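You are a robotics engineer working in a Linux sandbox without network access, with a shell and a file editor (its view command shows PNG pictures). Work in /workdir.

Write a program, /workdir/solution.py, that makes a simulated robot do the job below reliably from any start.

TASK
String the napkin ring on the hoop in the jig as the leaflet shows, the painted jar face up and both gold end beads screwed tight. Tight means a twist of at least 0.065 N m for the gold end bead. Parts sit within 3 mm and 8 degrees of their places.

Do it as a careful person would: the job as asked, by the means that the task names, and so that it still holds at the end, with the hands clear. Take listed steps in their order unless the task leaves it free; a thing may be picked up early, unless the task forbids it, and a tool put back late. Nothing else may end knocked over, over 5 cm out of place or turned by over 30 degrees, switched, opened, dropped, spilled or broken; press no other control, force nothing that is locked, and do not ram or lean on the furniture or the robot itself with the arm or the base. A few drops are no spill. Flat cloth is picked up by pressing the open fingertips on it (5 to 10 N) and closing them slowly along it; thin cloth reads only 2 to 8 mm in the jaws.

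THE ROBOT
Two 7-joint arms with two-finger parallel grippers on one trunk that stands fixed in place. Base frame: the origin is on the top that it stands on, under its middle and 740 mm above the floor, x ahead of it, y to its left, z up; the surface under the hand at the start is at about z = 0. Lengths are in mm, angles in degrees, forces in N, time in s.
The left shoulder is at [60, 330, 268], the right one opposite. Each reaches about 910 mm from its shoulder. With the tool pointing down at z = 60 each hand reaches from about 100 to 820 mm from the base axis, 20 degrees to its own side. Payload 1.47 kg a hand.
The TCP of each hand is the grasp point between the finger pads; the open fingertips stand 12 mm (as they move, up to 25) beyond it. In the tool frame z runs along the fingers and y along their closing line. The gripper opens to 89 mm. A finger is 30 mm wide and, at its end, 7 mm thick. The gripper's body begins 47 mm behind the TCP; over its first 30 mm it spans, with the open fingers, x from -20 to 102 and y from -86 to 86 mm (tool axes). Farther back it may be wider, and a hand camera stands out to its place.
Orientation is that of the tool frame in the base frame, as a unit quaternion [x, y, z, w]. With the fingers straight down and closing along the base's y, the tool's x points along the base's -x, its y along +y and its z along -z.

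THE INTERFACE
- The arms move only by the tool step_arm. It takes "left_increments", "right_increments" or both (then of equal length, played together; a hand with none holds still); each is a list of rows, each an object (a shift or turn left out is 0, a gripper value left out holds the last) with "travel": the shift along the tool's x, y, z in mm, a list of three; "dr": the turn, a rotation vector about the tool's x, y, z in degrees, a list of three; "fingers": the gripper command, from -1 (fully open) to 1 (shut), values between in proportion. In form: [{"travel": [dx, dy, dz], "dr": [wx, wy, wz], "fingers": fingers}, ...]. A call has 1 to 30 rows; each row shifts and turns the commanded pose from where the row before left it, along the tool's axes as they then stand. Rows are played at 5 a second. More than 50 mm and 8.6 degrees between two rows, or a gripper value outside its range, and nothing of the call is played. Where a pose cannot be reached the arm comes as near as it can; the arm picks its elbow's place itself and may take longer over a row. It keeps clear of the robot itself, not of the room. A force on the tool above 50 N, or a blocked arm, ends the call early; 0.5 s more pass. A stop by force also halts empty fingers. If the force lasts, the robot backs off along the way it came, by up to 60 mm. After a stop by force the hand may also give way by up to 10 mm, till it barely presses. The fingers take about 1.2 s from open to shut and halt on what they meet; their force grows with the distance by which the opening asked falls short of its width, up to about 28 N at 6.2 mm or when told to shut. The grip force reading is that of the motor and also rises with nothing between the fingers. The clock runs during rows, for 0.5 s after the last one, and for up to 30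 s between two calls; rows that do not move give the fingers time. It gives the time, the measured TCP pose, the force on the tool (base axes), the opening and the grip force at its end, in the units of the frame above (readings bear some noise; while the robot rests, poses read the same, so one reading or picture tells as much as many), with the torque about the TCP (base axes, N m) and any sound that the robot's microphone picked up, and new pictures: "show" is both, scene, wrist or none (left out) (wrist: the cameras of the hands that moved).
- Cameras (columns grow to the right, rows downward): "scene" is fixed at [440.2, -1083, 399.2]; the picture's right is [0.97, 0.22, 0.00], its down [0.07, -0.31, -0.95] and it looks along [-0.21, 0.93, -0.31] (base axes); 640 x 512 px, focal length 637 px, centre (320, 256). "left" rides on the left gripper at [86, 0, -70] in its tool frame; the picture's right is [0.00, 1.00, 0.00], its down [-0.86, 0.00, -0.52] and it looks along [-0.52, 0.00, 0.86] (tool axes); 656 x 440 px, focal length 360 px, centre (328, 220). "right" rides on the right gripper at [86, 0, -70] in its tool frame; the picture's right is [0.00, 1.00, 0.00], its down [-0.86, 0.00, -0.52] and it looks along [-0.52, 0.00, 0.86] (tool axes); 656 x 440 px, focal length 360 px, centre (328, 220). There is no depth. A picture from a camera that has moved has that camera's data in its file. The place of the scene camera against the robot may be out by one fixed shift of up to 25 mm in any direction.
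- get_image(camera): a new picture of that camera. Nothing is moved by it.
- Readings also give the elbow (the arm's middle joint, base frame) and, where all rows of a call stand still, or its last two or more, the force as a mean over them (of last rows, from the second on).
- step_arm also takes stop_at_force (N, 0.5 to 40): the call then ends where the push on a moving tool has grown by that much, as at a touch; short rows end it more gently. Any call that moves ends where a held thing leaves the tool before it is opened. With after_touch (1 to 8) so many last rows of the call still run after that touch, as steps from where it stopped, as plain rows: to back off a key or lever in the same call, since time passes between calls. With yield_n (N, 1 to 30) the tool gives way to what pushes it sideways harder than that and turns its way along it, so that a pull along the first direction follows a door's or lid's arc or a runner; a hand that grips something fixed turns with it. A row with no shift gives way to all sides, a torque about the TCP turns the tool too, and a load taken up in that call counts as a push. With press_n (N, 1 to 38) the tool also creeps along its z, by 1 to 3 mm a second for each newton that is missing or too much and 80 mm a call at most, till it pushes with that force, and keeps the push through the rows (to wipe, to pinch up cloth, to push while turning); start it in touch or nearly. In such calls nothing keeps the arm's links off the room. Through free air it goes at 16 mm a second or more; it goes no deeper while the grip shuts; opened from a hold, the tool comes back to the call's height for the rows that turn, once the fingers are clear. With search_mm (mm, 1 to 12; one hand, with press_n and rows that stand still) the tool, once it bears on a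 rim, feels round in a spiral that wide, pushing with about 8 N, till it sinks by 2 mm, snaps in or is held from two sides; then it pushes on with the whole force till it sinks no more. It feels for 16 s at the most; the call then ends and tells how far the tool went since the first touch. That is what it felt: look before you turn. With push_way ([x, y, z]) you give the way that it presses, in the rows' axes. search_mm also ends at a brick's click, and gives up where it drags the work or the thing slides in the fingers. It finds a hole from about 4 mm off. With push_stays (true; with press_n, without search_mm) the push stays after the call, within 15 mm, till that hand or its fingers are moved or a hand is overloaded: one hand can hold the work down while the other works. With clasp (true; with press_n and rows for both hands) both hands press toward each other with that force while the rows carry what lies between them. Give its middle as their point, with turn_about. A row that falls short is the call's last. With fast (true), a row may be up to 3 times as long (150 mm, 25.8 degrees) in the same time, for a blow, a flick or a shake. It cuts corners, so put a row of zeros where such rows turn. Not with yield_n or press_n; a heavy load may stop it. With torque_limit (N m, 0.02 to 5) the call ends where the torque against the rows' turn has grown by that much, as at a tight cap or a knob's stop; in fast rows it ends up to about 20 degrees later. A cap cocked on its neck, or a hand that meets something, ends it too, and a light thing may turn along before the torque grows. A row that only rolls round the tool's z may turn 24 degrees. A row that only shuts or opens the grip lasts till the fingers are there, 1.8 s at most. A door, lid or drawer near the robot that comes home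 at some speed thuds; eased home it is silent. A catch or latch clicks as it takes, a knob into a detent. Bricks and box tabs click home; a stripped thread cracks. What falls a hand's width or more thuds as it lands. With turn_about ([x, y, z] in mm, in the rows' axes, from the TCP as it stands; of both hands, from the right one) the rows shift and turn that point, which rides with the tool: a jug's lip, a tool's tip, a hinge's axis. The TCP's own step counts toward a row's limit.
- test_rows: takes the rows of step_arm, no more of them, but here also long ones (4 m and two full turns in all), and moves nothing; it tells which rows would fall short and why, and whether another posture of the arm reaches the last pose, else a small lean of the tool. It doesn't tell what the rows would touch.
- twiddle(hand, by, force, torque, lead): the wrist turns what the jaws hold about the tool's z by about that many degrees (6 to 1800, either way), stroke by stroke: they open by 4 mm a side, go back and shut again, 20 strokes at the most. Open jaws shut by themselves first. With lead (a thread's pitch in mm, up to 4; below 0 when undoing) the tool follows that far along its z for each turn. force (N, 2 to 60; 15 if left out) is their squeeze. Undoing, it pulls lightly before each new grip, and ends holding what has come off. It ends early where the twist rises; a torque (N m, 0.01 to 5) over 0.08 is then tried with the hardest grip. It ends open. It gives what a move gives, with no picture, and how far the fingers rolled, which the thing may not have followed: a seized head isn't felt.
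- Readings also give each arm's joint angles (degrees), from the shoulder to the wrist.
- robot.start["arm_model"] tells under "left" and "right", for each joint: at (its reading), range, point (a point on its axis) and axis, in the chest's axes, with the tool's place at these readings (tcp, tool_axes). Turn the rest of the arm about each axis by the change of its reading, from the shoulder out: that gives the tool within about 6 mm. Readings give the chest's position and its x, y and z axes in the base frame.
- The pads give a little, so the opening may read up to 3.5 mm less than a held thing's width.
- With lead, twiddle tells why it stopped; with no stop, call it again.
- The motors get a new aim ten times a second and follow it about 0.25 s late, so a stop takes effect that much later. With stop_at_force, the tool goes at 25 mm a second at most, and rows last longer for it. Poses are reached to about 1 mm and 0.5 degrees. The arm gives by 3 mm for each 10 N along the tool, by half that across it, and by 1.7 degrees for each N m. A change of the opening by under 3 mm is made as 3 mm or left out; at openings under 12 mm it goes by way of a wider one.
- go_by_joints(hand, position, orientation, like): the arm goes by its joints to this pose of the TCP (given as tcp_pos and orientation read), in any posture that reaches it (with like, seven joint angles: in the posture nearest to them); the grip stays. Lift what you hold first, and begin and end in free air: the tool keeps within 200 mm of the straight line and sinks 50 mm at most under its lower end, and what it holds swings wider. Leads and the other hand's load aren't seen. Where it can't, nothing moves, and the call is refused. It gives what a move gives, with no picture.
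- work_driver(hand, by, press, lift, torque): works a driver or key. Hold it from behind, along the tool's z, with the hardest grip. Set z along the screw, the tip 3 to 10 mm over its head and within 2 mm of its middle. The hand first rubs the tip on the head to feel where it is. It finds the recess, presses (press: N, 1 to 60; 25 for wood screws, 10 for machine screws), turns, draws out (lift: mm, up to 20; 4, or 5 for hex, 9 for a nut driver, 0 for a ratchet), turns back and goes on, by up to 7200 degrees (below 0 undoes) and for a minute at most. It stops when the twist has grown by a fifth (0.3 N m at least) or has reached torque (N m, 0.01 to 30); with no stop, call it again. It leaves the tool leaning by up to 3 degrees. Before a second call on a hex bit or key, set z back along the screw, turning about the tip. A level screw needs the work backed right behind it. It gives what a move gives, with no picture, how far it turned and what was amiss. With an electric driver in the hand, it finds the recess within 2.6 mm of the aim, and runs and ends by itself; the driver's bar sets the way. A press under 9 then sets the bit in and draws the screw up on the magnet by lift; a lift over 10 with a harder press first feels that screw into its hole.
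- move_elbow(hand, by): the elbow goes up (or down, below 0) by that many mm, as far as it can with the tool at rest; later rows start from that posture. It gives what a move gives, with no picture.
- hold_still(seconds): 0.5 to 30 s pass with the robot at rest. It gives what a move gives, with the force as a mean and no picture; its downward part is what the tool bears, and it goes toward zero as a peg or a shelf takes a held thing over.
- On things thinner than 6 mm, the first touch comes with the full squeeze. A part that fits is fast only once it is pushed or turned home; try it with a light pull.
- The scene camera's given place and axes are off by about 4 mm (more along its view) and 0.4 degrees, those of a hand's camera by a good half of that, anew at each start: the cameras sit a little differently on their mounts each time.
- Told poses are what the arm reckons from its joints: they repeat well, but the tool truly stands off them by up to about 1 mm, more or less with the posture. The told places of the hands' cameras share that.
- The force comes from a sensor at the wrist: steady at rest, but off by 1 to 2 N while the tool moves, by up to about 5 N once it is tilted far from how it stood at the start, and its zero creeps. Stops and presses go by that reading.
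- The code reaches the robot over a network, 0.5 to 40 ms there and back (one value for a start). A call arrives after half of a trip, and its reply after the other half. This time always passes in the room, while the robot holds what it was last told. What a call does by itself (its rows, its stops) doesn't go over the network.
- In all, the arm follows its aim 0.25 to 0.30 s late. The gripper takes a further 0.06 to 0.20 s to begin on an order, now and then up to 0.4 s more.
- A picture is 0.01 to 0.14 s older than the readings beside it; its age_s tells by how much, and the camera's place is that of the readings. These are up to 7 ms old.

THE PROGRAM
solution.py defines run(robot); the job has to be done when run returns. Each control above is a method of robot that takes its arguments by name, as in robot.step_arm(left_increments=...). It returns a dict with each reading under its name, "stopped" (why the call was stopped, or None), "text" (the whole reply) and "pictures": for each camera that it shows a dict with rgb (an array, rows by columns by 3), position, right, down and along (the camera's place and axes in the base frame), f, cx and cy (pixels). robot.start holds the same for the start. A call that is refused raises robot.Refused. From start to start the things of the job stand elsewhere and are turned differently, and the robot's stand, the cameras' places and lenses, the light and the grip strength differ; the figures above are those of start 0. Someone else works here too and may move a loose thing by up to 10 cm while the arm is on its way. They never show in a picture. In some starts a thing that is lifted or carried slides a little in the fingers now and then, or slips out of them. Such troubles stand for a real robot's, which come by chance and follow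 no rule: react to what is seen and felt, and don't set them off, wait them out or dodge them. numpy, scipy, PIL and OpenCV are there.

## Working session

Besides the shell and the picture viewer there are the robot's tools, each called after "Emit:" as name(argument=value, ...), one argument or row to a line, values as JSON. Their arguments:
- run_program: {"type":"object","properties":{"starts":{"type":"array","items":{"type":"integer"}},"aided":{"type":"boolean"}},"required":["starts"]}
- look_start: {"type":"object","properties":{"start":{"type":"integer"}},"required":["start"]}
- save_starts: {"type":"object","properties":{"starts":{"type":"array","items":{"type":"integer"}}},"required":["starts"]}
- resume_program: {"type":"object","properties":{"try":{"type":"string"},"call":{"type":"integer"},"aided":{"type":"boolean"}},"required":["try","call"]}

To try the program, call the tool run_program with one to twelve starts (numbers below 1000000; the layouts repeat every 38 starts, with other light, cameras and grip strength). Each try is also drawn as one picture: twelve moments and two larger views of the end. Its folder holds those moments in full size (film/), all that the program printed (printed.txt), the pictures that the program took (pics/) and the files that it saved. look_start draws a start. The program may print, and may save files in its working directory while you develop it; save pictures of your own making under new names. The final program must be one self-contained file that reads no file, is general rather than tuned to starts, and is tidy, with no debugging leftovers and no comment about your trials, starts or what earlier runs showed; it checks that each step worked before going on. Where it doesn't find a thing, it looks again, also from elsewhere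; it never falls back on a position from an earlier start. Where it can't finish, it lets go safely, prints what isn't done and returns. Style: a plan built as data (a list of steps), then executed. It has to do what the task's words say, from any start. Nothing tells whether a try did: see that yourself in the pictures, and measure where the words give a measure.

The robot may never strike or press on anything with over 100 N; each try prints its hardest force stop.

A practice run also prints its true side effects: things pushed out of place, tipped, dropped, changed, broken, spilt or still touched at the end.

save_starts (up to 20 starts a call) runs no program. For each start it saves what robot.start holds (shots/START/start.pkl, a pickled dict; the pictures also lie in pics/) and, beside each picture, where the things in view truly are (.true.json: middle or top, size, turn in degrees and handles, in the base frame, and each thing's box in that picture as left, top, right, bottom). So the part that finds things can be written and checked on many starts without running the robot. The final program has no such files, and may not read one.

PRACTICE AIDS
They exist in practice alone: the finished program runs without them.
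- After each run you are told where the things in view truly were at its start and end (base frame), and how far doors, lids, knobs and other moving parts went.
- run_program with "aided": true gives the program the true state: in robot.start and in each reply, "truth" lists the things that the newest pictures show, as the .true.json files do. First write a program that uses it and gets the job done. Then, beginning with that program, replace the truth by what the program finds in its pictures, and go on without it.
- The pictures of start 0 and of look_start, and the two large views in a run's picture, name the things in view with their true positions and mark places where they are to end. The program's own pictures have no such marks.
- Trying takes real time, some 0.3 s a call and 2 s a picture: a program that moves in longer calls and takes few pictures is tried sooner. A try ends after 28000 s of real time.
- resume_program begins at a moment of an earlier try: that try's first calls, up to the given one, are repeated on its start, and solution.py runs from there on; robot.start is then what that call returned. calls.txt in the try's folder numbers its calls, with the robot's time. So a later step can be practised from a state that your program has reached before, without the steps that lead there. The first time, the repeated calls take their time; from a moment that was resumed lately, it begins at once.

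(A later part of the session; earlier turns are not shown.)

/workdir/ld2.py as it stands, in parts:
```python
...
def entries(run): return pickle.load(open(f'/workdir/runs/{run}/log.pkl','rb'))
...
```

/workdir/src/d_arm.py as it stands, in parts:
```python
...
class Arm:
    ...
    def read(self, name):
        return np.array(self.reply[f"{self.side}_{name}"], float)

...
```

```bash
cd /workdir; cat src/g_job.py src/z_dev.py
```

```text
# ---------------------------------------------------------------- the job

TIGHT = 0.1  # N m
NUDGES = np.vstack([[0, 0, 0], 1.3 * ring(4)[[0, 2, 1, 3]]])


class Job(Hands):
    """The steps of the job, and their checks."""

    def views_of_post(self, arm, R, post, opening=None):
        first, second, _ = self.post_stops(post, R)
        if norm(arm.aim[0] - first) > 150 or angle(arm.aim[1][:, 0], R[:, 0]) > 1 or arm.aim[0][2] < first[2] - 1:
            arm.go(first, R, opening)
        elif opening:
            arm.fingers(opening)
        views = []
        for stop in (first, second):
            arm.glide(stop, pace=30)
            views.append(arm.look())
        return views

    def fit_top(self, views, spread):
        """The place of the medallion on the hoop as six numbers, and the share of its outline that shows."""
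        guess = np.r_[self.tips.mean(0)[:2], SEAT["medallion"], 0, 0, heading(self.tips[1] - self.tips[0])]
        return fit_medallion(views, guess, spread, grid([-2, 2], [-2, 2], [0], [0], [0], [0]))

    def find_post(self, arm, R, kind, post):
        """Measures where a post's tip stands, with the hand that is to bring a part to it."""
        views = self.views_of_post(arm, R, post)
        if kind == "gold":
            # The tip hardly shows in its eyelet, which has play round it: the eyelet counts half.
            x, share = self.fit_top(views, (2, 2, 0.1, 1, 0.3, 1))
            if share < 0.4:
                raise Trouble("the medallion doesn't show in its place")
            at, axes = placed(x)
            self.tips[post, :2] = (self.tips[post] + at + axes @ EYELETS[post])[:2] / 2
        else:
            tip, score = spot_post(views, self.tips[post], 72 if kind == "medallion" else 64)
            if score < 0.2:
                raise Trouble("the post doesn't show")
            self.tips[post] = tip
        return self.tips[post].copy()

    def lower(self, point, at):
        """Lowers what is held down the post, or both posts, at a point. Where it lands on a tip, it tries beside."""
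        arm, kind = self.hold.arm, self.hold.part.kind
        R = arm.aim[1]
        for nudge in NUDGES:
            on_tip = point + MIDDLE[kind] * UP - R @ (at + nudge)
            seat = np.r_[on_tip[:2], SEAT[kind] - R[2] @ at]
            arm.glide(on_tip + 10 * UP, on_tip + 4 * UP, pace=10)
            touched = arm.feel(seat - 4 * UP, pace=0.8)
            self.check_hold()
            if touched and arm.pose()[0][2] < (seat[2] + on_tip[2]) / 2:
                return
            arm.glide(on_tip + 10 * UP, pace=4)
        raise Trouble(f"the {kind} part doesn't go down the post")

    def leave(self, arm):
        arm.glide(np.r_[arm.aim[0][:2], self.tips[0][2] + 58], pace=10)

    def thread(self, kind, post):
        """Brings a bead down a post; a gold one also gets its first twist."""
        hold, = self.set_out(kind, [post])
        arm, R = hold.arm, self.post_axes(hold.arm, kind, post)
        self.take(hold)
        tip = self.find_post(arm, R, kind, post)
        arm.glide(self.post_stops(post, R)[2], pace=30)
        self.check_hold()
        view = arm.look().within(*arm.pose())
        at = fit_ball([view], kind, spot_ball([view], kind, hold.at, (8, 0, 0))[0], (1, 0.3, 0.1))[0]
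        if norm(at - hold.at) > 2.2:
            raise Trouble(f"the {kind} bead has slid in the fingers")
        at = (at + hold.at) / 2
        self.lower(tip, at)
        if kind == "gold":
            arm.swing(R @ turn("z", STROKE), pace=6, about=at * [1, 1, 0], torque_limit=TIGHT)
        self.let_go()
        self.leave(arm)

    def threaded(self, kind, post):
        """Whether a bead shows in its seat."""
        seat = np.r_[self.tips[post][:2], SEAT[kind]]
        views = [[], *self.views_round(seat, "hoop", 2, lowest=0)][-1]
        if not views:
            raise Trouble("the hoop can't be looked at")
        at, clarity = spot_ball(views, kind, seat, (4, 4, 6))
        return clarity > 0.8 and norm(at - seat) < 4

    def mount(self):
        """Brings the medallion down both posts, turned no more than it has to be."""
        part = self.loose("medallion")
        yaw = part.yaw + wrap(self.jig.yaw - part.yaw, 180)
        depth = min(7.0, part.at[2] - 8 * (part.at[2] > 9) - 0.8)
        at = np.array([0, 0, tip_reach(WIDTH["medallion"]) - depth])
        options = [(5 * (flip > 0), (Hold(part, arm, tool_axes(part.yaw + side), at), tool_axes(yaw + side + flip)))
                   for arm in self.arms for side in (0, 180) for flip in (0, 180)]
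        choice = cheapest(options, lambda c: self.hold_effort(c[0]) + self.post_effort(c[0].arm, c[1], "medallion", [0, 1]))
        if choice is None:
            raise Trouble("no hand can take the medallion to the hoop")
        (hold, R), arm = choice, choice[0].arm
        self.take(hold)
        tips = np.array([self.find_post(arm, R, "medallion", post) for post in (0, 1)])
        if abs(norm(tips[1] - tips[0]) - 70) > 1.5:
            raise Trouble("the posts don't show at their distance")
        arm.glide(tips.mean(0) + 58 * UP, pace=30)
        self.check_hold()
        p, R = arm.pose()
        changes = grid([-3, 0, 3], [0], [-3, 0], [0], [-8, 0, 8], [0])
        changes[:, :3] = changes[:, :1] * R[:, 0] + changes[:, 2:3] * UP
        x, share = fit_medallion([arm.look()], np.r_[p + R @ hold.at, 0, 0, heading(R[:, 0])], (3, 3, 3, 1, 6, 4), changes)
        if share < 0.5 or abs(x[4]) > 12:
            raise Trouble("the medallion has slid in the fingers")
        at, axes = placed(x * [1, 1, 1, 0, 1, 1])
        arm.swing(turn("z", x[5] + wrap(heading(tips[1] - tips[0]) - x[5], 180)) @ axes.T @ R)
        self.lower(tips.mean(0), (at - p) @ R)
        self.let_go()
        self.leave(arm)

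    def on_hoop(self):
        """Whether the medallion shows in its seat, face up."""
        views = [[], *self.views_round(self.jig.at + SEAT["medallion"] * UP, "hoop", 2, lowest=0.3)][-1]
        if not views:
            raise Trouble("the hoop can't be looked at")
        x, share = self.fit_top(views, (2, 2, 2, 4, 2, 2))
        self.mounted = bool(share > 0.52 and abs(x[2] - SEAT["medallion"]) < 3.5 and norm(x[3:5]) < 8)
        self.room.things["hoop"] = self.hoop()
        return self.mounted

    @contextmanager
    def at_cap(self, post):
        """Lowers open fingers round the place of a post's gold bead, and afterwards opens and lifts them."""
        choice = cheapest([(arm.parked, (arm, tool_axes(yaw))) for arm in self.arms for yaw in range(0, 360, 20)],
                          lambda choice: self.post_effort(*choice, "gold", [post]))
        if choice is None:
            raise Trouble("no hand can turn the gold bead")
        arm, R = choice
        views = self.views_of_post(arm, R, post, AJAR["gold"])
        seat = np.r_[self.tips[post][:2], SEAT["gold"]]
        at = fit_ball(views, "gold", spot_ball(views, "gold", seat, (2, 2, 1))[0], (1, 1, 0.3))[0]
        down = np.r_[(at + seat)[:2] / 2, SEAT["medallion"] + TIP_GAP + tip_reach(WIDTH["gold"])]
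        arm.glide(down + 35 * UP, down + 15 * UP)
        try:
            if arm.feel(down):
                if arm.aim[0][2] > down[2] + 2:
                    raise Trouble("the fingers touched the hoop")
                arm.glide(arm.aim[0] + 1.5 * UP)
            yield arm
        finally:
            arm.fingers(AJAR["gold"])
            self.leave(arm)

    def capped(self, kind, post):
        """Whether the fingers feel a gold bead on a post."""
        with self.at_cap(post) as arm:
            arm.fingers(WIDTH[kind] - 6)
            return abs(arm.opening() - WIDTH[kind]) < 2.5

    def tighten(self, post):
        """Screws a gold bead down stroke by stroke, till the twist stops two strokes running."""
        with self.at_cap(post) as arm:
            R, was_stopped = arm.aim[1], False
            for _ in range(16):
                arm.fingers(0)
                if abs(arm.opening() - WIDTH["gold"]) > 2.5:
                    raise Trouble("the fingers didn't close on the gold bead")
                stopped = arm.swing(R @ turn("z", STROKE), pace=4, torque_limit=TIGHT)
                if stopped and was_stopped and angle(arm.aim[1][:, 0], R[:, 0]) < 25:
                    return
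                was_stopped = stopped
                arm.fingers(AJAR["gold"])
                arm.swing(R, pace=20)
        raise Trouble("the gold bead doesn't get tight")

    def stand_back(self):
        """Lifts the working hand clear, and sees from there that the ring still stands in the jig."""
        arm = min(self.arms, key=lambda arm: arm.parked)
        arm.glide(np.r_[self.tips.mean(0)[:2], 190], pace=30)
        arm.fingers(OPEN)
        x, share = self.fit_top([arm.look()], (2, 2, 0.1, 1, 0.3, 1))
        if share < 0.4 or norm((x[:3] - self.jig.at)[:2]) > 6:
            raise Trouble("the ring doesn't show in the jig")

    def give_up(self):
        """Sets down what is still held, right where the hand is, and draws the hands back."""
        if self.hold:
            arm = self.hold.arm
            high = arm.aim[0]
            arm.feel(high * [1, 1, 0], pace=1.5)
            self.let_go()
            arm.shift(high)
        for arm in self.arms:
            with suppress(Trouble):
                arm.park()


@dataclass
class Step:
    """What to do, and how to see that it is done; without a check, an action that ends well has checked itself."""
    text: str
    action: callable
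    check: callable = None
    arguments: tuple = ()


PLAN = [Step("raise the hands", Job.get_ready),
        Step("find the parts", Job.survey),
        Step("set the gold end beads out clear of the hoop", Job.set_out, None, ("gold", [0, 1])),
        Step("thread a blue bead on the first post", Job.thread, Job.threaded, ("blue", 0)),
        Step("thread a blue bead on the second post", Job.thread, Job.threaded, ("blue", 1)),
        Step("thread a white bead on the first post", Job.thread, Job.threaded, ("white", 0)),
        Step("thread a white bead on the second post", Job.thread, Job.threaded, ("white", 1)),
        Step("lay the medallion over both posts", Job.mount, Job.on_hoop),
        Step("set a gold end bead on the first post", Job.thread, Job.capped, ("gold", 0)),
        Step("screw the first gold end bead tight", Job.tighten, None, (0,)),
        Step("set a gold end bead on the second post", Job.thread, Job.capped, ("gold", 1)),
        Step("screw the second gold end bead tight", Job.tighten, None, (1,)),
        Step("draw the hand clear of the finished ring", Job.stand_back)]
TRIES = 8


def carry_out(job, step):
    """Tries a step till it is seen to be done; tells whether it is."""
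    for _ in range(TRIES):
        try:
            step.action(job, *step.arguments)
            if step.check is None:
                return True
        except Trouble as trouble:
            print(f"{step.text}: {trouble}")
        try:
            job.recover()
            if step.check and step.check(job, *step.arguments):
                return True
        except Trouble as trouble:
            print(f"{step.text}: {trouble}")
    return False


def run(robot):
    job = Job(robot)
    left = list(itertools.dropwhile(lambda step: carry_out(job, step), PLAN))
    if left:
        job.give_up()
        print("Not done: " + "; ".join(step.text for step in left) + ".")
    else:
        print("The napkin ring is strung and both end beads are tight.")


import pickle, time, traceback, functools
np.set_printoptions(suppress=True,linewidth=220,precision=2)
LOG=[]; LAST=[{}]; MOVES=[]; TAG=['']; TRUTH=[[]]; OUT=open('dev.txt','w'); DEPTH=[0]; NOW=[0]; CALLS=[0]
def say(*a): print('%5.0f #%d'%(NOW[0],CALLS[0]),' '*DEPTH[0],*a,file=OUT,flush=True)
def brief(x):
    if isinstance(x,Part): return f"{x.kind}{x.at.round(1)}"+('' if x.hole is None else f" tilt {tilt(x.kind,x.hole):.0f} az {heading(x.hole):.0f}")+(f" yaw {x.yaw:.1f}" if x.yaw else '')
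    if isinstance(x,Hold): return f"Hold({brief(x.part)} {x.arm.side} {brief(x.R)} at{x.at.round(1)} then {x.lean} {'direct' if x.direct else 'RESTAGE'})"
    if isinstance(x,Arm): return x.side
    if isinstance(x,View): return f"v{x.n}"
    if isinstance(x,np.ndarray) and x.shape==(3,3): return f"y{heading(np.cross(x[:,1],UP)):.0f}/l{np.degrees(np.arctan2(x[2,0],-x[2,2])):.0f}"
    if isinstance(x,np.ndarray): return str(x) if x.size<8 else '..'
    if isinstance(x,(list,tuple)): return '('+' '.join(map(brief,x))+')' if len(x)<9 else '..'
    if isinstance(x,(float,np.floating)): return '%.2f'%x
    if isinstance(x,Bench): return ''
    return str(x)
def _picture(self):
    r=self.robot.get_image(camera=self.side); pic=r['pictures'][self.side]
    small=dict(pic); small['rgb']=cv2.imencode('.png',pic['rgb'])[1]
    LOG.append(dict(tag=TAG[0],side=self.side,pic=small,pose=self.pose(),opening=self.opening(),truth=r.get('truth'),mount=self.mount,t=self.reply['t']))
    TRUTH[0]=r.get('truth') or []
    return pic
Arm.picture=_picture
_look=Arm.look
def look(self):
    v=_look(self); v.n=len(LOG)-1; return v
Arm.look=look
def near_truth(p,k=1):
    T=sorted(TRUTH[0],key=lambda t:norm(np.subtract(t['centre'],p)))[:k]
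    return ' TRUE '+'; '.join(f"{t['name'][:9]} {[int(c) for c in t['centre']]} y{t['yaw']:.0f} t{t['tilt']}" for t in T) if T else ''
def trace(owner,name,enter=False,extra=None,quiet=False):
    f=owner[name] if isinstance(owner,dict) else getattr(owner,name)
    @functools.wraps(f)
    def g(*a,**k):
        if HUSH[0]: return f(*a,**k)
        args=' '.join(map(brief,a))
        if enter: say('>',name,args); old=TAG[0]; TAG[0]=name+' '+args
        DEPTH[0]+=enter; HUSH[0]+=quiet
        try: r=f(*a,**k)
        except Trouble as e:
            say('!!',name,e); raise
        finally:
            DEPTH[0]-=enter; HUSH[0]-=quiet
            if enter: TAG[0]=old
        if not enter or r is not None or extra: say('<' if enter else '=',name,'' if enter or quiet else args,'->',brief(r) if name!='surface' else '',extra(r,*a) if extra else '')
        return r
    if isinstance(owner,dict): owner[name]=g
    else: setattr(owner,name,g)
HUSH=[0]; G=globals()
def state(r,arm,*a): return f"p{arm.pose()[0]} F{arm.read('wrist_force')} Mz{arm.read('moment')[2]:.3f} w{arm.opening()} {arm.reply['stopped'] or ''}"
for n in ('spot_ball','fit_ball','spot_post'): trace(G,n)
trace(G,'fit_medallion',extra=lambda r,*a:near_truth(r[0][:3]))
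trace(G,'find_hole',quiet=True,extra=lambda r,s,k:f"tilt {tilt(k,r[0]):.0f}")
_surface=surface
def surface(*a):
    HUSH[0]+=1
    try: return _surface(*a)
    finally: HUSH[0]-=1
trace(Arm,'feel',extra=state); trace(Arm,'swing',extra=lambda r,arm,*a:brief(arm.pose()[1])+' '+state(r,arm))
trace(Job,'survey',True,extra=lambda r,j:' | '.join(brief(p) for p in j.parts)+f" jig {j.jig}")
trace(Job,'inspect',True,extra=lambda r,j,b:brief(b)+near_truth(b.at))
trace(Job,'inspect_medallion',True)
trace(Job,'take',True,extra=lambda r,j,h:state(r,h.arm)+f" at{h.at}")
trace(Job,'find_post',True,extra=lambda r,*a:near_truth(r,0))
trace(Job,'threaded',True,extra=lambda r,j,k,p:near_truth(np.r_[j.tips[p][:2],SEAT[k]])+near_truth(j.jig.at+46*UP))
for n in ('put_down','set_out','thread','mount','on_hoop','tighten','lower','get_ready','capped','stand_back'): trace(Job,n,True)
for s in PLAN:
    s.action=getattr(Job,s.action.__name__); s.check=s.check and getattr(Job,s.check.__name__)
class Spy:
    def __init__(s,r): s.r=r
    def __getattr__(s,n):
        f=getattr(s.r,n)
        if n in('start','Refused'): return f
        def g(**k):
            try: r=f(**k)
            except s.r.Refused as e:
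                say('   ## REFUSED',k.get('hand'),np.round(LAST[0].get(str(k.get('hand'))+'_joint angles',0)),'->',np.round(k.get('like',0)),np.round(k.get('position',0)),'w',LAST[0].get(str(k.get('hand'))+'_gripper_width'),str(e)[:60]); raise
            CALLS[0]+=1; NOW[0]=r.get('t',NOW[0])
            if 'left_joint angles' in r: LAST[0]=r
            if n=='go_by_joints': MOVES.append((NOW[0],k,{x:r[x] for x in r if 'joint' in x or 'width' in x}))
            odd=[l for l in r['text'].split('\n') if any(w in l.lower() for w in('sound','heard','thud','crack','short','leaves','left the','click'))]
            if odd or (r.get('stopped') and not k.get('stop_at_force') and not k.get('torque_limit')): say('   ##',n,r.get('stopped'),odd)
            return r
        return g
_run=run
def run(robot):
    t0=time.time()
    try: _run(Spy(robot))
    except Exception: say(traceback.format_exc()); raise
    finally:
        say('END cpu %.0f real %.0f pics %d'%(time.process_time(),time.time()-t0,len(LOG)))
        for e in LOG: m=e['mount']; e['mount']=(m.at,m.axes,m.table)
        pickle.dump(LOG,open('log.pkl','wb')); pickle.dump(MOVES,open('moves.pkl','wb'))
```

```bash
cd /workdir; cat src/c1_view.py src/c2_find.py src/c3_close.py
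```

```text
# ---------------------------------------------------------------- pictures

CAMERA_AT = np.array([86.0, 0.0, -70.0])
CAMERA_TILT = 31.27
CAMERA_AXES = np.array([[0.0, 1, 0], [-1, 0, 0], [0, 0, 1]]) @ turn("y", CAMERA_TILT)
TABLE_HUE = np.array([-0.14, 0.11])


def sample(image, uv):
    """An image's values at pixel places of any shape; NaN outside it."""
    rows = np.float32(uv - 0.5).reshape(-1, uv.shape[-2], 2)
    values = cv2.remap(image, rows, None, cv2.INTER_LINEAR, borderValue=(np.nan,) * 4)
    return values.reshape(uv.shape[:-1] + image.shape[2:])


class View:
    """A picture with its camera. Its tones are brightness and two hues, as logarithms relative to the table."""

    def __init__(self, picture, at, axes, table=None):
        self.at, self.axes, self.f = at, axes, picture["f"]
        self.middle = np.array([picture["cx"], picture["cy"]])
        self.rgb = np.float32(picture["rgb"])
        r, g, b = np.log(self.rgb + 6).transpose(2, 0, 1)
        tones = np.dstack([0.3 * r + 0.55 * g + 0.15 * b, r - g, b - g])
        self.table = self.table_tone(tones, table)
        self.tones = np.float32(tones - self.table)

    @staticmethod
    def table_tone(tones, known):
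        few = cv2.blur(tones, (5, 5))[::4, ::4].reshape(-1, 3)
        hue = TABLE_HUE if known is None else known[1:]
        for spread in (0.2, 0.12, 0.07) if known is None else (0.1, 0.06):
            like = few[(norm(few[:, 1:] - hue) < spread) & (few[:, 0] > 4.1)]
            if len(like) < 600:
                return np.r_[4.9, TABLE_HUE] if known is None else known
            hue = np.median(like[:, 1:], 0)
        return np.r_[np.percentile(like[:, 0], 60), hue]

    def project(self, points):
        local = (points - self.at) @ self.axes.T
        depth = local[..., 2:]
        return np.where(depth > 20, self.middle + self.f * local[..., :2] / np.maximum(depth, 20), -1e4)

    def at_points(self, points, image=None):
        return sample(self.tones if image is None else image, self.project(points))

    def way_to(self, point):
        return unit(point - self.at)

    def within(self, p, R):
        """The same view, with its camera given in another frame."""
        view = copy.copy(self)
        view.at, view.axes = (self.at - p) @ R, self.axes @ R
        return view

    def facing(self, point):
        """Two unit vectors square to the line of sight to a point."""
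        way = self.way_to(point)
        right = unit(np.cross(self.axes[1], way))
        return np.array([right, np.cross(way, right)])

    def hide(self, corners):
        """Blanks the convex body with these corners."""
        uv = self.project(corners)
        uv = np.int32(np.round(uv[uv[:, 0] > -1e4]))
        if len(uv):
            covered = cv2.fillConvexPoly(np.zeros(self.rgb.shape[:2], np.uint8), cv2.convexHull(uv), 1) > 0
            self.tones[covered] = self.rgb[covered] = np.nan


def find_edges(image, uv, normals, reach, rising=False):
    """How far along each normal the nearest strong edge lies (pixels), and how strong it is."""
    steps = np.arange(-reach - 2, reach + 2.01, 0.25)
    profile = sample(image, uv[:, None] + steps[:, None] * normals[:, None]).reshape(len(uv), len(steps), -1)
    slope = ndimage.gaussian_filter1d(profile, 2.5, axis=1, order=1, truncate=3)[:, 7:-7] * 4
    slope = np.nan_to_num(slope[..., 0] if rising else norm(slope))
    steps, rows = steps[7:-7], np.arange(len(uv))
    peak = 1 + np.argmax((slope * np.exp(-0.4 * (steps / reach) ** 2))[:, 1:-1], 1)
    before, top, after = slope[rows, peak - 1], slope[rows, peak], slope[rows, peak + 1]
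    shift = np.clip(0.5 * (before - after) / np.minimum(before - 2 * top + after, -1e-9), -2, 2)
    return steps[peak] + 0.25 * shift, np.where(np.isnan(profile).any((1, 2)), 0, top)


def fit_outline(outline, images, guess, spread, reaches, weak, rising=False):
    """Fits an outline to the edges in images. outline(x) gives, for each image, the pixel places of
    its points and of points a little further along it. Returns x and the share of points on an edge."""
    x, guess, spread = (np.array(a, float) for a in (guess, guess, spread))
    for reach in reaches:
        targets, normals, weights = [], [], []
        for image, (uv, further) in zip(images, outline(x)):
            normal = unit(further - uv) @ [[0, -1], [1, 0]]
            offset, strength = find_edges(image, uv, normal, reach, rising)
            targets.append(uv + offset[:, None] * normal)
            normals.append(normal)
            weights.append(np.clip(strength / weak - 1, 0, 1))
        targets, normals, weights = map(np.concatenate, (targets, normals, weights))

        def misses(x):
            return np.sum((np.vstack([uv for uv, _ in outline(x)]) - targets) * normals, 1)

        miss = misses(x)
        slopes = np.column_stack([(misses(x + step) - miss) / step.sum() for step in np.diag(spread) * 0.01])
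        change = np.zeros(len(x))
        for width in np.geomspace(reach, 0.15 * reach + 0.2, 8):
            weighted = slopes.T * weights / (1 + ((miss + slopes @ change) / width) ** 2) ** 2
            change = -np.linalg.solve(weighted @ slopes + np.diag(spread ** -2.0),
                                      weighted @ miss + (x - guess) / spread ** 2)
        x = x + change
    return x, np.mean((np.abs(misses(x)) < 0.9) & (weights > 0))


class Mount:
    """How the camera truly sits on the hand, found from where the open fingers show in its pictures."""

    EDGES = np.array([[[15, -52.29, 2], [15, -52.22, 9.5]],
                      [[15, -50.5, 11.05], [15, -47, 11.05]],
                      [[11, -44.4, 10.7], [-10, -44.4, 10.6]],
                      [[-14.06, -44.4, 6], [-14.02, -44.4, -12]]], float)

    def __init__(self):
        self.at, self.axes, self.table, self.known = CAMERA_AT, CAMERA_AXES, None, False

    @staticmethod
    def placed(x):
        return CAMERA_AT + x[:3], CAMERA_AXES @ Rotation.from_rotvec(x[3:], degrees=True).as_matrix()

    def calibrate(self, pictures):
        edges = np.vstack([self.EDGES, self.EDGES[:, ::-1] * [1, -1, 1]])
        points = np.vstack([np.linspace(a, b, 12) for a, b in edges])
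        further = points + np.repeat(unit(edges[:, 1] - edges[:, 0]), 12, 0)
        camera = View(pictures[0], CAMERA_AT, CAMERA_AXES)

        def outline(x):
            camera.at, camera.axes = self.placed(x)
            return [(camera.project(points), camera.project(further))] * len(pictures)

        images = [np.float32(picture["rgb"]).mean(2) for picture in pictures]
        darkest = ndimage.gaussian_filter(np.minimum(np.mean(images, 0), 90), 1.5)
        spread = np.array([3, 3, 3, 0.05, 0.05, 0.2])
        shifts = grid(*[np.arange(-6, 6.1, 1.0)] * 3)
        scores = []
        for shift in shifts:
            uv, ahead = outline(np.r_[shift, 0, 0, 0])[0]
            out = 2.5 * unit(ahead - uv) @ [[0, -1], [1, 0]]
            scores.append(np.nansum(sample(darkest, uv + out) - sample(darkest, uv - out)))
        guess = np.r_[shifts[np.argmax(scores)], 0, 0, 0]
        x, share = fit_outline(outline, images, guess, spread, (4, 2, 1.5), 4.0, rising=True)
        self.at, self.axes = self.placed(x)
        self.known = share > 0.6
        return self.known

    def view(self, picture, p, R, opening):
        view = View(picture, p + R @ self.at, self.axes @ R.T, self.table)
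        self.table = view.table
        for low, high in hand_boxes(opening)[4:]:
            view.hide(p + grid(*zip(low - 0.4, high + 0.4)) @ R.T)
        return view



# ---------------------------------------------------------------- finding things from above

# Mean and spread of each material's tones.
TONES = {"table": ((-0.1, 0.0, 0.0), (0.45, 0.045, 0.045)),
         "floor": ((-0.2, 0.60, -0.45), (0.6, 0.15, 0.15)),
         "wood": ((-0.05, 0.33, -0.43), (0.3, 0.06, 0.07)),
         "jig": ((-0.58, 0.35, -0.30), (0.2, 0.06, 0.06)),
         "brass": ((0.15, 0.25, -0.65), (0.4, 0.10, 0.20)),
         "ink": ((-0.15, 0.08, 0.22), (0.3, 0.06, 0.16)),
         "white": ((0.28, 0.16, -0.16), (0.18, 0.05, 0.045)),
         "blue": ((-0.52, 0.07, 0.09), (0.2, 0.045, 0.05)),
         "gold": ((-0.22, 0.31, -0.88), (0.3, 0.08, 0.22)),
         "pink": ((-0.2, 0.70, 0.10), (0.25, 0.10, 0.08))}
RADIUS = {"blue": 9.0, "white": 9.0, "pink": 9.0, "gold": 7.0}
AREA = np.array([[-60.0, -660.0], [980.0, 660.0]])
POSTS = np.array([[-35.0, 0.0, 81.0], [35.0, 0.0, 81.0]])
STAND = np.array([[x, y, z] for x in (-210, 210) for y, z in ((-96.5, 0), (96.5, 0), (38.5, 265))], float)
BOARDS = {"bead board": ((75, 52), grid([-50, 0, 50], [-26, 26], [0])),
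          "medallion board": ((60, 62), grid([-35, 35], [-27, 27], [0]))}


def likeness(tones, *kinds, slack=(1, 1, 1)):
    """From 0 to 1: how well tones match the best of these materials."""
    misses = [(tones - np.float32(mean)) ** 2 @ np.float32(np.multiply(spread, slack) ** -2)
              for mean, spread in map(TONES.get, kinds)]
    return np.nan_to_num(np.exp(-0.2 * np.min(misses, 0)))


def patch(x, y, hollow=(0, 0)):
    """Points that fill a rectangle, given by its half sides, but for a hollow in its middle."""
    points = grid(np.arange(1 - x, x, 2), np.arange(1 - y, y, 2))
    return points[(np.abs(points) > hollow).any(1)]


def disc(radius, hollow=0.0):
    points = grid(*[np.arange(-int(radius), radius + 0.1)] * 2)
    return points[(norm(points) <= radius) & (norm(points) >= hollow)]


class Chart:
    """Maps of the table top, merged from several views."""

    def __init__(self, views, step, area=AREA):
        self.views, self.step, self.corner = views, step, area[0]
        xs, ys = (np.arange(low, high, step) for low, high in area.T)
        self.points = grid(xs, ys, [0]).reshape(len(xs), len(ys), 3)
        self.layers = {}

    def tones(self, z):
        """What the views show at height z, on average."""
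        if z not in self.layers:
            shown = np.array([view.at_points(self.points + z * UP) for view in self.views])
            count = np.float32(np.sum(~np.isnan(shown), 0))
            self.layers[z] = np.nansum(shown, 0) / np.where(count > 0, count, np.nan)
        return self.layers[z]

    def map(self, z, *kinds):
        return likeness(self.tones(z), *kinds)

    def solid(self, z):
        """Where no view sees through height z to the table or the floor."""
        shown = np.array([view.at_points(self.points + z * UP) for view in self.views])
        return (1 - likeness(shown, "table", "floor").max(0)) * ~np.isnan(shown[..., 0]).all(0)

    def mean(self, image, points, yaw=0.0):
        """At every place, a map's mean over a pattern of points round it."""
        cells = points @ turn("z", yaw)[:2, :2].T / self.step
        half = int(np.abs(cells).max()) + 1
        kernel = np.histogram2d(*cells.T, bins=[np.arange(-half - 0.5, half + 1)] * 2)[0]
        return cv2.filter2D(image, -1, kernel / len(points), borderType=cv2.BORDER_CONSTANT)

    def peak(self, score):
        return self.points[np.unravel_index(np.argmax(score), score.shape)].copy(), score.max()

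    def match(self, parts, yaws):
        """The place and turn at which a thing's parts (map, points, weight) fit best, and how well."""
        def best(yaw):
            at, score = self.peak(sum(weight * self.mean(image, points, yaw) for image, points, weight in parts))
            return Frame(at, yaw), score

        coarse = max(map(best, yaws), key=lambda found: found[1])[0].yaw
        return max(map(best, coarse + np.linspace(-0.6, 0.6, 7) * (yaws[1] - yaws[0])), key=lambda found: found[1])

    def inside(self, frame, x, y):
        return (np.abs(frame.local(self.points)[..., :2]) < [x, y]).all(-1)


def find_stand(views):
    chart = Chart(views, 5.0)
    low, high = chart.solid(0), chart.solid(240)
    rim = patch(230, 116, (212, 98))
    return chart.match([(low, patch(210, 96), 1), (low, patch(210, 10) - [0, 86], 0.5),
                        (low, rim[rim[:, 1] < 0], -1), (high, patch(205, 6) + [0, 30], 0.5)], np.arange(0, 360, 6))


def find_jig(chart):
    dark, brass = chart.map(28, "jig"), chart.map(2, "brass")
    plates = np.vstack([patch(8, 11) + [x, 0] for x in (-61, 61)])
    return chart.match([(dark, patch(49, 18), 1), (dark, patch(65, 34, (55, 24)), -1), (brass, plates, 0.7)],
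                       np.arange(0, 180, 6))


def find_boards(chart):
    wood, table, found = chart.map(8, "wood"), chart.map(8, "table"), {}
    while len(found) < len(BOARDS):
        fits = {name: chart.match([(wood, patch(x, y), 0.5), (wood - table, patch(x, y, (x - 8, y - 8)), 0.25),
                                   (table - wood, patch(x + 8, y + 8, (x, y)), 0.25)], np.arange(0, 180, 6))
                for name, ((x, y), _) in BOARDS.items() if name not in found}
        name = max(fits, key=lambda name: fits[name][1])
        found[name] = fits[name]
        wood = np.where(chart.inside(fits[name][0], *BOARDS[name][0]), 0, wood)
    return found


def find_ground(chart):
    """Points of the bare table top, well inside its edges."""
    bare = chart.mean(chart.map(0, "table"), disc(15)) > 0.5
    labels, _ = ndimage.label(bare)
    top = np.argwhere(labels == 1 + np.argmax(np.bincount(labels.ravel())[1:]))
    inside = cv2.fillConvexPoly(np.zeros(bare.shape, np.uint8), cv2.convexHull(np.int32(top[:, ::-1])), 1)
    safe = ndimage.distance_transform_edt(np.pad(inside, 1))[1:-1, 1:-1] * chart.step > 100
    return chart.points[::6, ::6][(safe & ndimage.binary_erosion(bare, iterations=8))[::6, ::6]]


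def find_medallion(chart):
    eyelets = np.vstack([disc(7) + [x, 0] for x in (-35, 35)])
    fits = []
    for z in (24, 13, 4):
        white, ink = chart.map(z, "white"), chart.map(z, "ink")
        gold = likeness(chart.tones(z), "gold", slack=(3, 2, 1)) - chart.map(z, "wood", "table")
        frame, score = chart.match([(ink, disc(14), 1), (white, disc(25, 20), 1), (white + ink, disc(38, 31), -1),
                                    (gold, eyelets, 0.5)], np.arange(0, 180, 10))
        fits.append((Frame(frame.at + z * UP, frame.yaw), score))
    return max(fits, key=lambda found: found[1])


def find_beads(chart, kind, taken):
    """Likely places of beads of a kind, with their scores, best first; none within the mask taken."""
    radius, heights, scores = RADIUS[kind], (7, 15, 22), []
    around = [disc(3.5) + way[:2] * (radius + 7) for way in ring(8)]
    for z in heights:
        tones = chart.tones(z)
        like = likeness(cv2.GaussianBlur(tones, (3, 3), 1), kind)
        alike, ground = (np.sort([chart.mean(image, side) for side in around], 0)
                         for image in (like, likeness(tones, "table", "wood")))
        scores.append((chart.mean(like, disc(radius - 2)) - alike[-2]) * np.clip(2 * ground[3:6].mean(0), 0, 1))
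    score, found = np.where(taken, 0, np.max(scores, 0)), []
    while score.max() > 0.1 and len(found) < 5:
        at, value = chart.peak(score)
        here = norm(chart.points - at)
        found.append((at + heights[np.argmax(np.array(scores)[:, here == 0])] * UP, value))
        score[here < 1.7 * radius] = 0
    return found


# ---------------------------------------------------------------- measuring things from near by

WAYS = all_ways(1500)
SHADE = (4, 1.6, 1.6)
MARKS = {"blue": 8.8, "white": 7.4, "gold": 5.1}  # how far from a bead's middle its pattern or its hole shows
CLEAR_BALL = {"blue": 0.45, "white": 0.7, "gold": 0.7}  # the least scores at which a bead counts as seen
CLEAR_HOLE = {"blue": 0.1, "white": 0.2, "gold": 0.3}
EYELETS = POSTS * [1, 1, 0]
THICKNESS = 4.2


def ball_map(view, kind, guess):
    """For a square facing the camera round a guess, half a mm a cell: how well a bead's colour and rim show there."""
    radius, steps = RADIUS[kind], np.arange(-32, 32.1, 0.5)
    square = guess + grid(steps, steps).reshape(len(steps), -1, 2) @ view.facing(guess)
    cells = grid(steps, steps)[:, ::-1].reshape(len(steps), -1, 2) * 2 + len(steps) / 2
    rgb = cv2.GaussianBlur(view.at_points(square, view.rgb), (3, 3), 0.7)
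    like = likeness(cv2.GaussianBlur(view.at_points(square), (11, 11), 2.5), kind, slack=SHADE)
    colour = rim = 0
    for way in ring(40)[:, :2] * 2:
        inner, outer, beyond = (sample(rgb, cells + way * (radius + r)) for r in (-0.7, 0.7, 2.1))
        rim += np.nan_to_num(np.tanh(norm(outer - inner) / 30) - 0.7 * np.tanh(norm(beyond - outer) / 30))
        colour += np.nan_to_num(sample(like, cells + way * radius * 0.6) - sample(like, cells + way * (radius + 3)))
    return np.float32(0.7 * colour + rim) / 40


def spot_ball(views, kind, guess, reach):
    """Where, within reach of a guess, the views best show a bead of this kind, and how clearly (1 is clear enough)."""
    maps, best = [ball_map(view, kind, guess) for view in views], guess
    for span in (np.array(reach), np.minimum(reach, 1.5)):
        places = best + grid(*[np.linspace(-r, r, 2 * int(np.clip(r, 5, 15)) + 1) for r in span])
        shown = 0
        for view, image in zip(views, maps):
            sight = places - view.at
            flat = sight * (norm(guess - view.at) / (sight @ view.way_to(guess)))[:, None] @ view.facing(guess).T
            shown += np.nan_to_num(sample(image, flat[:, ::-1] * 2 + len(image) / 2)) / len(views)
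        index = np.argmax(shown - 0.003 * norm(places - guess))
        best = places[index]
    return best, shown[index] / CLEAR_BALL[kind]


def fit_ball(views, kind, guess, spread):
    """A bead's middle from its outline in the views, and the share of the outline that shows."""
    circle = ring(48)[:, :2]

    def outline(at):
        rims = [view.project(at + RADIUS[kind] * circle @ view.facing(at)) for view in views]
        return [(rim, np.roll(rim, -1, 0) - np.roll(rim, 1, 0) + rim) for rim in rims]

    return fit_outline(outline, [view.rgb for view in views], guess, spread, (2, 1.5), 2.5)


def surface(view, kind, at):
    """A bead's brightness, less its slow changes, in each of WAYS, and how squarely the view shows each."""
    way = view.way_to(at)
    centre = fit_ball([view], kind, spot_ball([view], kind, at, (2, 2, 2))[0], (1, 1, 1))[0]
    centre -= way * ((centre - at) @ way)
    light = view.at_points(centre + MARKS[kind] * WAYS)[:, 0]
    weight = np.clip((WAYS @ -way - 0.3) / 0.3, 0, 1) * ~np.isnan(light)
    light = np.nan_to_num(light)
    light = np.minimum(light, np.percentile(light[weight > 0], 50 if kind == "gold" else 90))
    near = np.exp(7 * (WAYS @ WAYS.T)) * weight
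    return light - near @ light / near.sum(1), weight


def find_hole(surfaces, kind):
    """The way that a bead's hole opens, and how clearly it shows: as a dark spot, or as the blue lattice's axis."""
    cosines = np.clip(WAYS @ WAYS.T, -1, 1)
    light, weight = sum(a * b for a, b in surfaces), sum(b for _, b in surfaces)
    if kind == "blue":
        east = unit(np.cross(UP, WAYS))
        around = np.exp(5j * np.arctan2(np.cross(WAYS, east) @ WAYS.T, east @ WAYS.T))
        across, band = 6.3 * np.arcsin(cosines), np.abs(cosines) < 0.93
        waves = [(band * np.cos(n * across) * around ** n) @ light / weight.sum() for n in (1, 2)]
        spins = np.exp(2j * np.pi * np.arange(24) / 24)
        score = -np.real(np.outer(waves[0], spins) + np.outer(waves[1], spins ** 2)).min(1)
    else:
        cap = (cosines if kind == "gold" else np.abs(cosines)) > np.cos(1.5 / MARKS[kind])
        score = -(cap @ light) / (cap @ weight + 0.5 * cap.sum(1) / (1 + (kind != "gold")))
    return WAYS[np.argmax(score)], score.max() / CLEAR_HOLE[kind]


def spot_post(views, guess, low):
    """Where the views best show a post's tip, judged by its stretch above the height low, and how clearly."""
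    stretch = np.outer(np.linspace(low, 79, 10) - guess[2], UP)
    images = [np.dstack([cv2.GaussianBlur(view.rgb, (3, 3), 0.6), view.tones[..., 2]]) for view in views]
    best = guess
    for steps in (np.arange(-6, 6.1, 0.3), np.arange(-0.5, 0.51, 0.05)):
        places, score = best + grid(steps, steps, [0]), 0
        for view, image in zip(views, images):
            side = unit(np.cross(UP, view.way_to(guess)))
            shown = {s: view.at_points(places[:, None] + stretch + s * side, image)
                     for s in (-2.7, -1.9, -1.1, 1.1, 1.9, 2.7)}
            for way in (-1, 1):
                inner, outer, beyond = (shown[way * s] for s in (1.1, 1.9, 2.7))
                edge = np.tanh(norm((outer - inner)[..., :3]) / 40) - 0.7 * np.tanh(norm((beyond - outer)[..., :3]) / 40)
                brass = np.tanh(3 * (outer - inner)[..., 3])
                score += np.nan_to_num(edge + brass).mean(1) / (4 * len(views))
        index = np.argmax(score - 0.004 * norm(places - guess) ** 2)
        best = places[index]
    return best, score[index]


def placed(x):
    """The point and the axes that six numbers stand for: x, y, z, roll, pitch, yaw."""
    return x[:3], turn("z", x[5]) @ turn("y", x[4]) @ turn("x", x[3])


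def medallion_outline(views, x):
    """Where the painted face and the eyelets show when the middle of the medallion's top is placed at x."""
    at, axes = placed(x)
    face, arc = ring(48), ring(24)[ring(24)[:, 0] > -0.6]
    points = np.vstack([face * [25.45, 27.45, 0], EYELETS[0] - 7.25 * arc, EYELETS[1] + 7.25 * arc])
    out = np.vstack([face, -arc, arc])
    along, outlines = 0.3 * np.cross(UP, out), []
    for view in views:
        wall = (np.sum(out * ((view.at - at) @ axes - points), 1) > 0) & (np.arange(len(out)) >= len(face))
        edge = points - np.outer(wall, THICKNESS * UP)
        outlines.append((view.project(at + edge @ axes.T), view.project(at + (edge + along) @ axes.T)))
    return outlines


def fit_medallion(views, guess, spread, changes):
    """The medallion's place as six numbers, tried from a guess with each change, and the share of its outline."""
    def fit(start, reaches):
        return fit_outline(lambda x: medallion_outline(views, x), [view.rgb for view in views],
                           start, spread, reaches, 2.5)

    best, _ = max((fit(guess + change, (7, 4, 2)) for change in changes), key=lambda found: found[1])
    return fit(best, (2, 1.5))
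```

```bash
cd /workdir; ls runs | tail -30; cat sm.sh; cat ld2.py; ./sm.sh 022_start42 200 380 700 | head -90
```

```text
013_start2
014_start2
015_start2
016_start2
017_start2
018_start11
018_start14
018_start15
018_start18
019_start2
020_start0
020_start14
020_start2
021_start0
022_start41
022_start42
022_start49
022_start53
022_start56
022_start58
022_start65
022_start68
023_start14
024_start3
024_start4
025_start58
026_start49
026_start58
027_start49
027_start58
#!/bin/bash
# condensed log: sm.sh RUN [width] [from_t] [to_t]
grep -v "fit_ball\|> set_out\|> find_post\|> lower\|> take\|> inspect\|swing .*False\|!! thread\|!! set_out" runs/$1/dev.txt | awk -v a=${3:-0} -v b=${4:-99999} '$1>=a && $1<=b' | sed 's/: the force on the tool.*//; s/ (12 12 12)//; s/  */ /g; s/\[ /[/g; s/ \]/]/g; s/ tilt 0 az -180//g; s/stopped in row \([0-9]*\) ([a-z]* hand)/row\1/' | cut -c1-${2:-170}
import pickle,glob,os,sys,warnings
exec(''.join(open('/workdir/src/'+f).read() for f in ('a_head.py','b_geom.py','c1_view.py','c2_find.py','c3_close.py','d_arm.py','e_bench.py','f_hands.py','g_job.py')))
import dv
np.set_printoptions(suppress=True,linewidth=200,precision=2)
def entries(run): return pickle.load(open(f'/workdir/runs/{run}/log.pkl','rb'))
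def mkview(e):
    m=Mount(); m.at,m.axes,m.table=e['mount']; pic=dict(e['pic']); pic['rgb']=cv2.imdecode(pic['rgb'],1)
    v=m.view(pic,*e['pose'],e['opening']); v.e=e; v.raw=pic['rgb']; return v
def groups(run,pred=lambda tag:tag!='survey'):
    G={}
    for e in entries(run):
        if pred(e['tag']): G.setdefault(e['tag'],[]).append(e)
    return G
def face(v,c,half=13,n=130):
    a=(np.arange(n)-(n-1)/2)/n*2*half
    P=c+grid(a,a)[:,::-1].reshape(n,n,2)@v.facing(c)
    return np.uint8(np.clip(np.nan_to_num(cv2.remap(np.float32(v.raw),np.float32(v.project(P)-0.5),None,cv2.INTER_CUBIC)),0,255))
def true_hole(t): return -UP if not t['tilt'] else None
class Fake:
    def __init__(s,st): s.start=st
def offline(run,first=0):
    E=entries(run); j=Job(Fake(pickle.load(open('/workdir/shots/0/start.pkl','rb'))))
    for arm in j.arms:
        arm.rest_posture=arm.posture(arm.kinematics.shoulder*[1,1,0]+[220,arm.sign*250,350],tool_axes(-arm.sign*150))[0]; arm.parked=True; arm.reply=dict(arm.reply); put(arm,arm.rest_posture)
    n=first
    while n<len(E) and E[n]['tag'].startswith('survey'): n+=1
    j.read_overview([mkview(e) for e in E[first:n]]); j.stale=False
    return j,E
def put(arm,q,w=88.8):
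    p,R,_,_=arm.kinematics.forward(q); arm.aim=(p,R)
    arm.reply.update({f'{arm.side}_joint angles':q,f'{arm.side}_gripper_width':w,f'{arm.side}_tcp_pos':p,f'{arm.side}_orientation':Rotation.from_matrix(R).as_quat()})
def ax(R): return None if R is None else f"y{heading(np.cross(R[:,1],UP)):.0f}/l{np.degrees(np.arctan2(R[2,0],-R[2,2])):.0f}"
 381 #192 > threaded blue 1
 390 #199 = spot_ball (v51 v52) blue [220.15 70.15 45.8] (4 4 6) -> ([219.35 69.35 45.8] 2.24) 
 390 #199 < threaded -> True TRUE blue bead [219, 70, 46] y124 t0 TRUE brass hoo [220, 35, 46] y-90 t0
 390 #199 > thread white 0
 393 #202 = spot_ball (v53) white [346. 210. 15.] -> ([345.3 208. 16.] 1.90) 
 398 #205 = spot_ball (v53 v54) white [346. 210. 15.] -> ([345.3 208. 16.] 1.70) 
 398 #205 = find_hole -> ([0.06 0.08 1.] 1.73) tilt 6
 398 #205 < inspect -> True white[345. 207.9 16.] TRUE white bea [345, 208, 16] y66 t0
 398 #205 < set_out -> (Hold(white[345. 207.9 16.] right y-30/l0 at[0. 0. 19.1] then 0.0 direct)) 
 407 #209 = spot_ball (v55) white [344.98 207.93 16.] (6 6 0) -> ([345.28 207.63 16.] 1.74) 
 413 #211 = feel right [344.94 207.59 35.15] -> False p[344.5 207.2 34.9] F[-0.2 0.1 -0.3] Mz0.010 w30.4 
 416 #213 < take -> None p[344. 207.4 93.7] F[0.3 0. -0.2] Mz0.010 w17.2 at[-0.51 0. 19.]
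 422 #218 = spot_post (v56 v57) [220.4 0.4 81.] 64 -> ([219.55 0.1 81.] 0.63) 
 422 #218 < find_post -> [219.55 0.1 81.] 
 424 #220 = spot_ball (v58) white [-0.51 0. 19.] (8 0 0) -> ([-0.51 0. 19.] 0.88) 
 435 #223 = feel right [219.14 0.11 77.29] -> True p[219.7 0.7 81.5] F[0.4 -0.2 0.7] Mz0.010 w17.2 row12
 438 #225 > threaded white 0
 447 #230 = spot_ball (v59 v60) white [219.55 0.1 62.3] (4 4 6) -> ([220.05 0.6 62.3] 1.41) 
 447 #230 < threaded -> True TRUE white bea [220, 1, 63] y96 t0 TRUE brass hoo [220, 35, 46] y-90 t0
 447 #230 > thread white 1
 449 #232 = spot_ball (v61) white [242. 308. 22.] -> ([240.9 305.1 17.5] 1.45) 
 452 #236 = spot_ball (v61 v62) white [242. 308. 22.] -> ([243.7 303.3 21.7] 1.78) 
 452 #236 < inspect -> True white[243.7 303.2 22.] TRUE white bea [244, 303, 22] y-76 t0
 452 #236 < set_out -> (Hold(white[243.7 303.2 22.] right y165/l0 at[0. 0. 19.1] then 0.0 direct)) 
 458 #239 = spot_ball (v63) white [243.73 303.19 22.] (6 6 0) -> ([243.73 303.49 22.] 1.80) 
 463 #241 = feel right [244.18 303.19 41.15] -> False p[244.1 303.2 41.1] F[0. 0.3 -0.3] Mz0.020 w29.5 
 467 #243 < take -> None p[244.1 303.1 99.6] F[0. -0.2 -0.3] Mz0.010 w16.4 at[0.06 -0. 19.1]
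 474 #248 = spot_post (v64 v65) [220.15 70.15 81.] 64 -> ([220. 70.1 81.] 0.63) 
 474 #248 < find_post -> [220. 70.1 81.] 
 476 #249 > put_down 
 490 #254 = feel right [480.03 -299.95 20.1] -> True p[480.6 -300.2 23.5] F[0.4 0.2 0.5] Mz0.010 w12.7 row19
 490 #254 !! put_down the white part has slipped in the fingers
 490 #254 > thread white 1
 497 #257 = spot_ball (v66) white [692. 650. 7.] -> ([705.5 660. -1.] 0.59) 
 497 #257 < inspect -> False white[692. 650. 7.] TRUE blue bead [219, 70, 46] y124 t0
 502 #259 ## step_arm None ['heard: thud, thud, thud']
 506 #261 = spot_ball (v67) white [708. -294. 22.] -> ([714.3 -292.3 24.5] 0.29) 
 506 #261 < inspect -> False white[708. -294. 22.] TRUE gold end [317, -247, 6] y49 t0
 514 #266 = spot_ball (v68) white [340. 244. 22.] -> ([350.3 250.7 15.9] 0.39) 
 514 #266 < inspect -> False white[340. 244. 22.] TRUE pink bead [307, 268, 22] y-76 t0
 514 #266 > put_down 
 527 #271 = feel right [480.03 -299.95 20.1] -> False p[480.3 -300.2 20.5] F[-0.2 0.4 0.1] Mz0.010 w88.3 
 527 #271 !! put_down the white part has slipped in the fingers
 527 #271 > thread white 1
 527 #271 > survey 
 551 #296 < survey -> None medallion[135. -141. 24.] yaw 126.0 | blue[248. -6. 7.] | blue[248. 68. 15.] | white[-38. -326. 15.] | white[680. 650. 7.] | white[316. 340. 22.] | white[622. 86. 22.] | whi
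 581 #300 = spot_ball (v81) white [-38. -326. 15.] -> ([-34.6 -332.2 22.] 1.10) 
 616 #310 = spot_ball (v81 v82) white [-38. -326. 15.] -> ([-34.7 -332.3 21.3] 0.81) 
 629 #319 = spot_ball (v81 v82 v83) white [-38. -326. 15.] -> ([-26.7 -317.7 28.2] 0.75) 
 638 #324 = spot_ball (v81 v82 v83 v84) white [-38. -326. 15.] -> ([-27.1 -319.5 28.5] 0.75) 
 638 #324 < inspect -> False white[-38. -326. 15.] TRUE medallion [113, -157, 10] y-53 t0
 645 #327 = spot_ball (v85) white [680. 650. 7.] -> ([692.3 654. -4.4] 0.44) 
 645 #327 < inspect -> False white[680. 650. 7.] TRUE blue bead [219, 70, 46] y124 t0
 648 #329 = spot_ball (v86) white [316. 340. 22.] -> ([314. 345. 18.3] 0.45) 
 648 #329 < inspect -> False white[316. 340. 22.] TRUE pink bead [307, 268, 22] y-76 t0
 655 #332 = spot_ball (v87) white [622. 86. 22.] -> ([622.8 83.4 23.1] 0.41) 
 655 #332 < inspect -> False white[622. 86. 22.] TRUE napkin ri [512, 69, 133] y-88 t0
 670 #336 = spot_ball (v88) white [-28. -314. 22.] -> ([-25.3 -317.3 27.4] 1.12) 
 697 #342 = spot_ball (v88 v89) white [-28. -314. 22.] -> ([-26.3 -319. 27.] 0.83) 
```

```bash
cd /workdir; cat dv.py | head -40; cat > t_e.py <<'E'
exec(open("ld2.py").read())
import sys
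E=entries(sys.argv[1]); idx=[int(a) for a in sys.argv[2:]]
ims=[]
for i in idx:
    e=E[i]; im=cv2.imdecode(e['pic']['rgb'],1)[:,:,::-1].copy()
    cv2.putText(im,f"v{i} t{e['t']:.0f} w{e['opening']}",(5,20),0,0.6,(0,0,255),2); ims.append(im)
while len(ims)%2: ims.append(ims[0]*0)
cv2.imwrite('v/e.png',np.vstack([np.hstack(ims[i:i+2]) for i in range(0,len(ims),2)]))
E
python t_e.py 022_start42 56 58 64 65
```

```text
import numpy as np, cv2, pickle
def proj(pic,P):
    d=np.asarray(P,float)-pic['position']
    z=d@pic['along']
    return np.stack([pic['cx']+pic['f']*(d@pic['right'])/z, pic['cy']+pic['f']*(d@pic['down'])/z],-1)
def virt(pic,c,half,n=200):
    # view straight at c
    d=np.asarray(c,float)-pic['position']; L=np.linalg.norm(d); a=d/L
    r=np.cross(a,[0,0,1.]); r/=np.linalg.norm(r); dn=np.cross(a,r)
    g=(np.arange(n)-(n-1)/2)/n*2*half
    P=np.asarray(c)+g[None,:,None]*r+g[:,None,None]*dn
    uv=proj(pic,P).astype(np.float32)
    return cv2.remap(pic['rgb'],uv[...,0]-0.5,uv[...,1]-0.5,cv2.INTER_CUBIC)
def sheet(ims,cols,out,labels=None):
    ims=[np.ascontiguousarray(i[:,:,::-1]) if i.ndim==3 else np.dstack([i]*3) for i in ims]
    if labels:
        for i,l in zip(ims,labels): cv2.putText(i,str(l),(2,12),0,0.42,(0,255,255),1)
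    H=max(i.shape[0] for i in ims); W=max(i.shape[1] for i in ims)
    ims=[np.pad(i,((0,H-i.shape[0]),(0,W-i.shape[1]),(0,0))) for i in ims]
    while len(ims)%cols: ims.append(ims[0]*0)
    cv2.imwrite(out,np.vstack([np.hstack(ims[i:i+cols]) for i in range(0,len(ims),cols)]))
```

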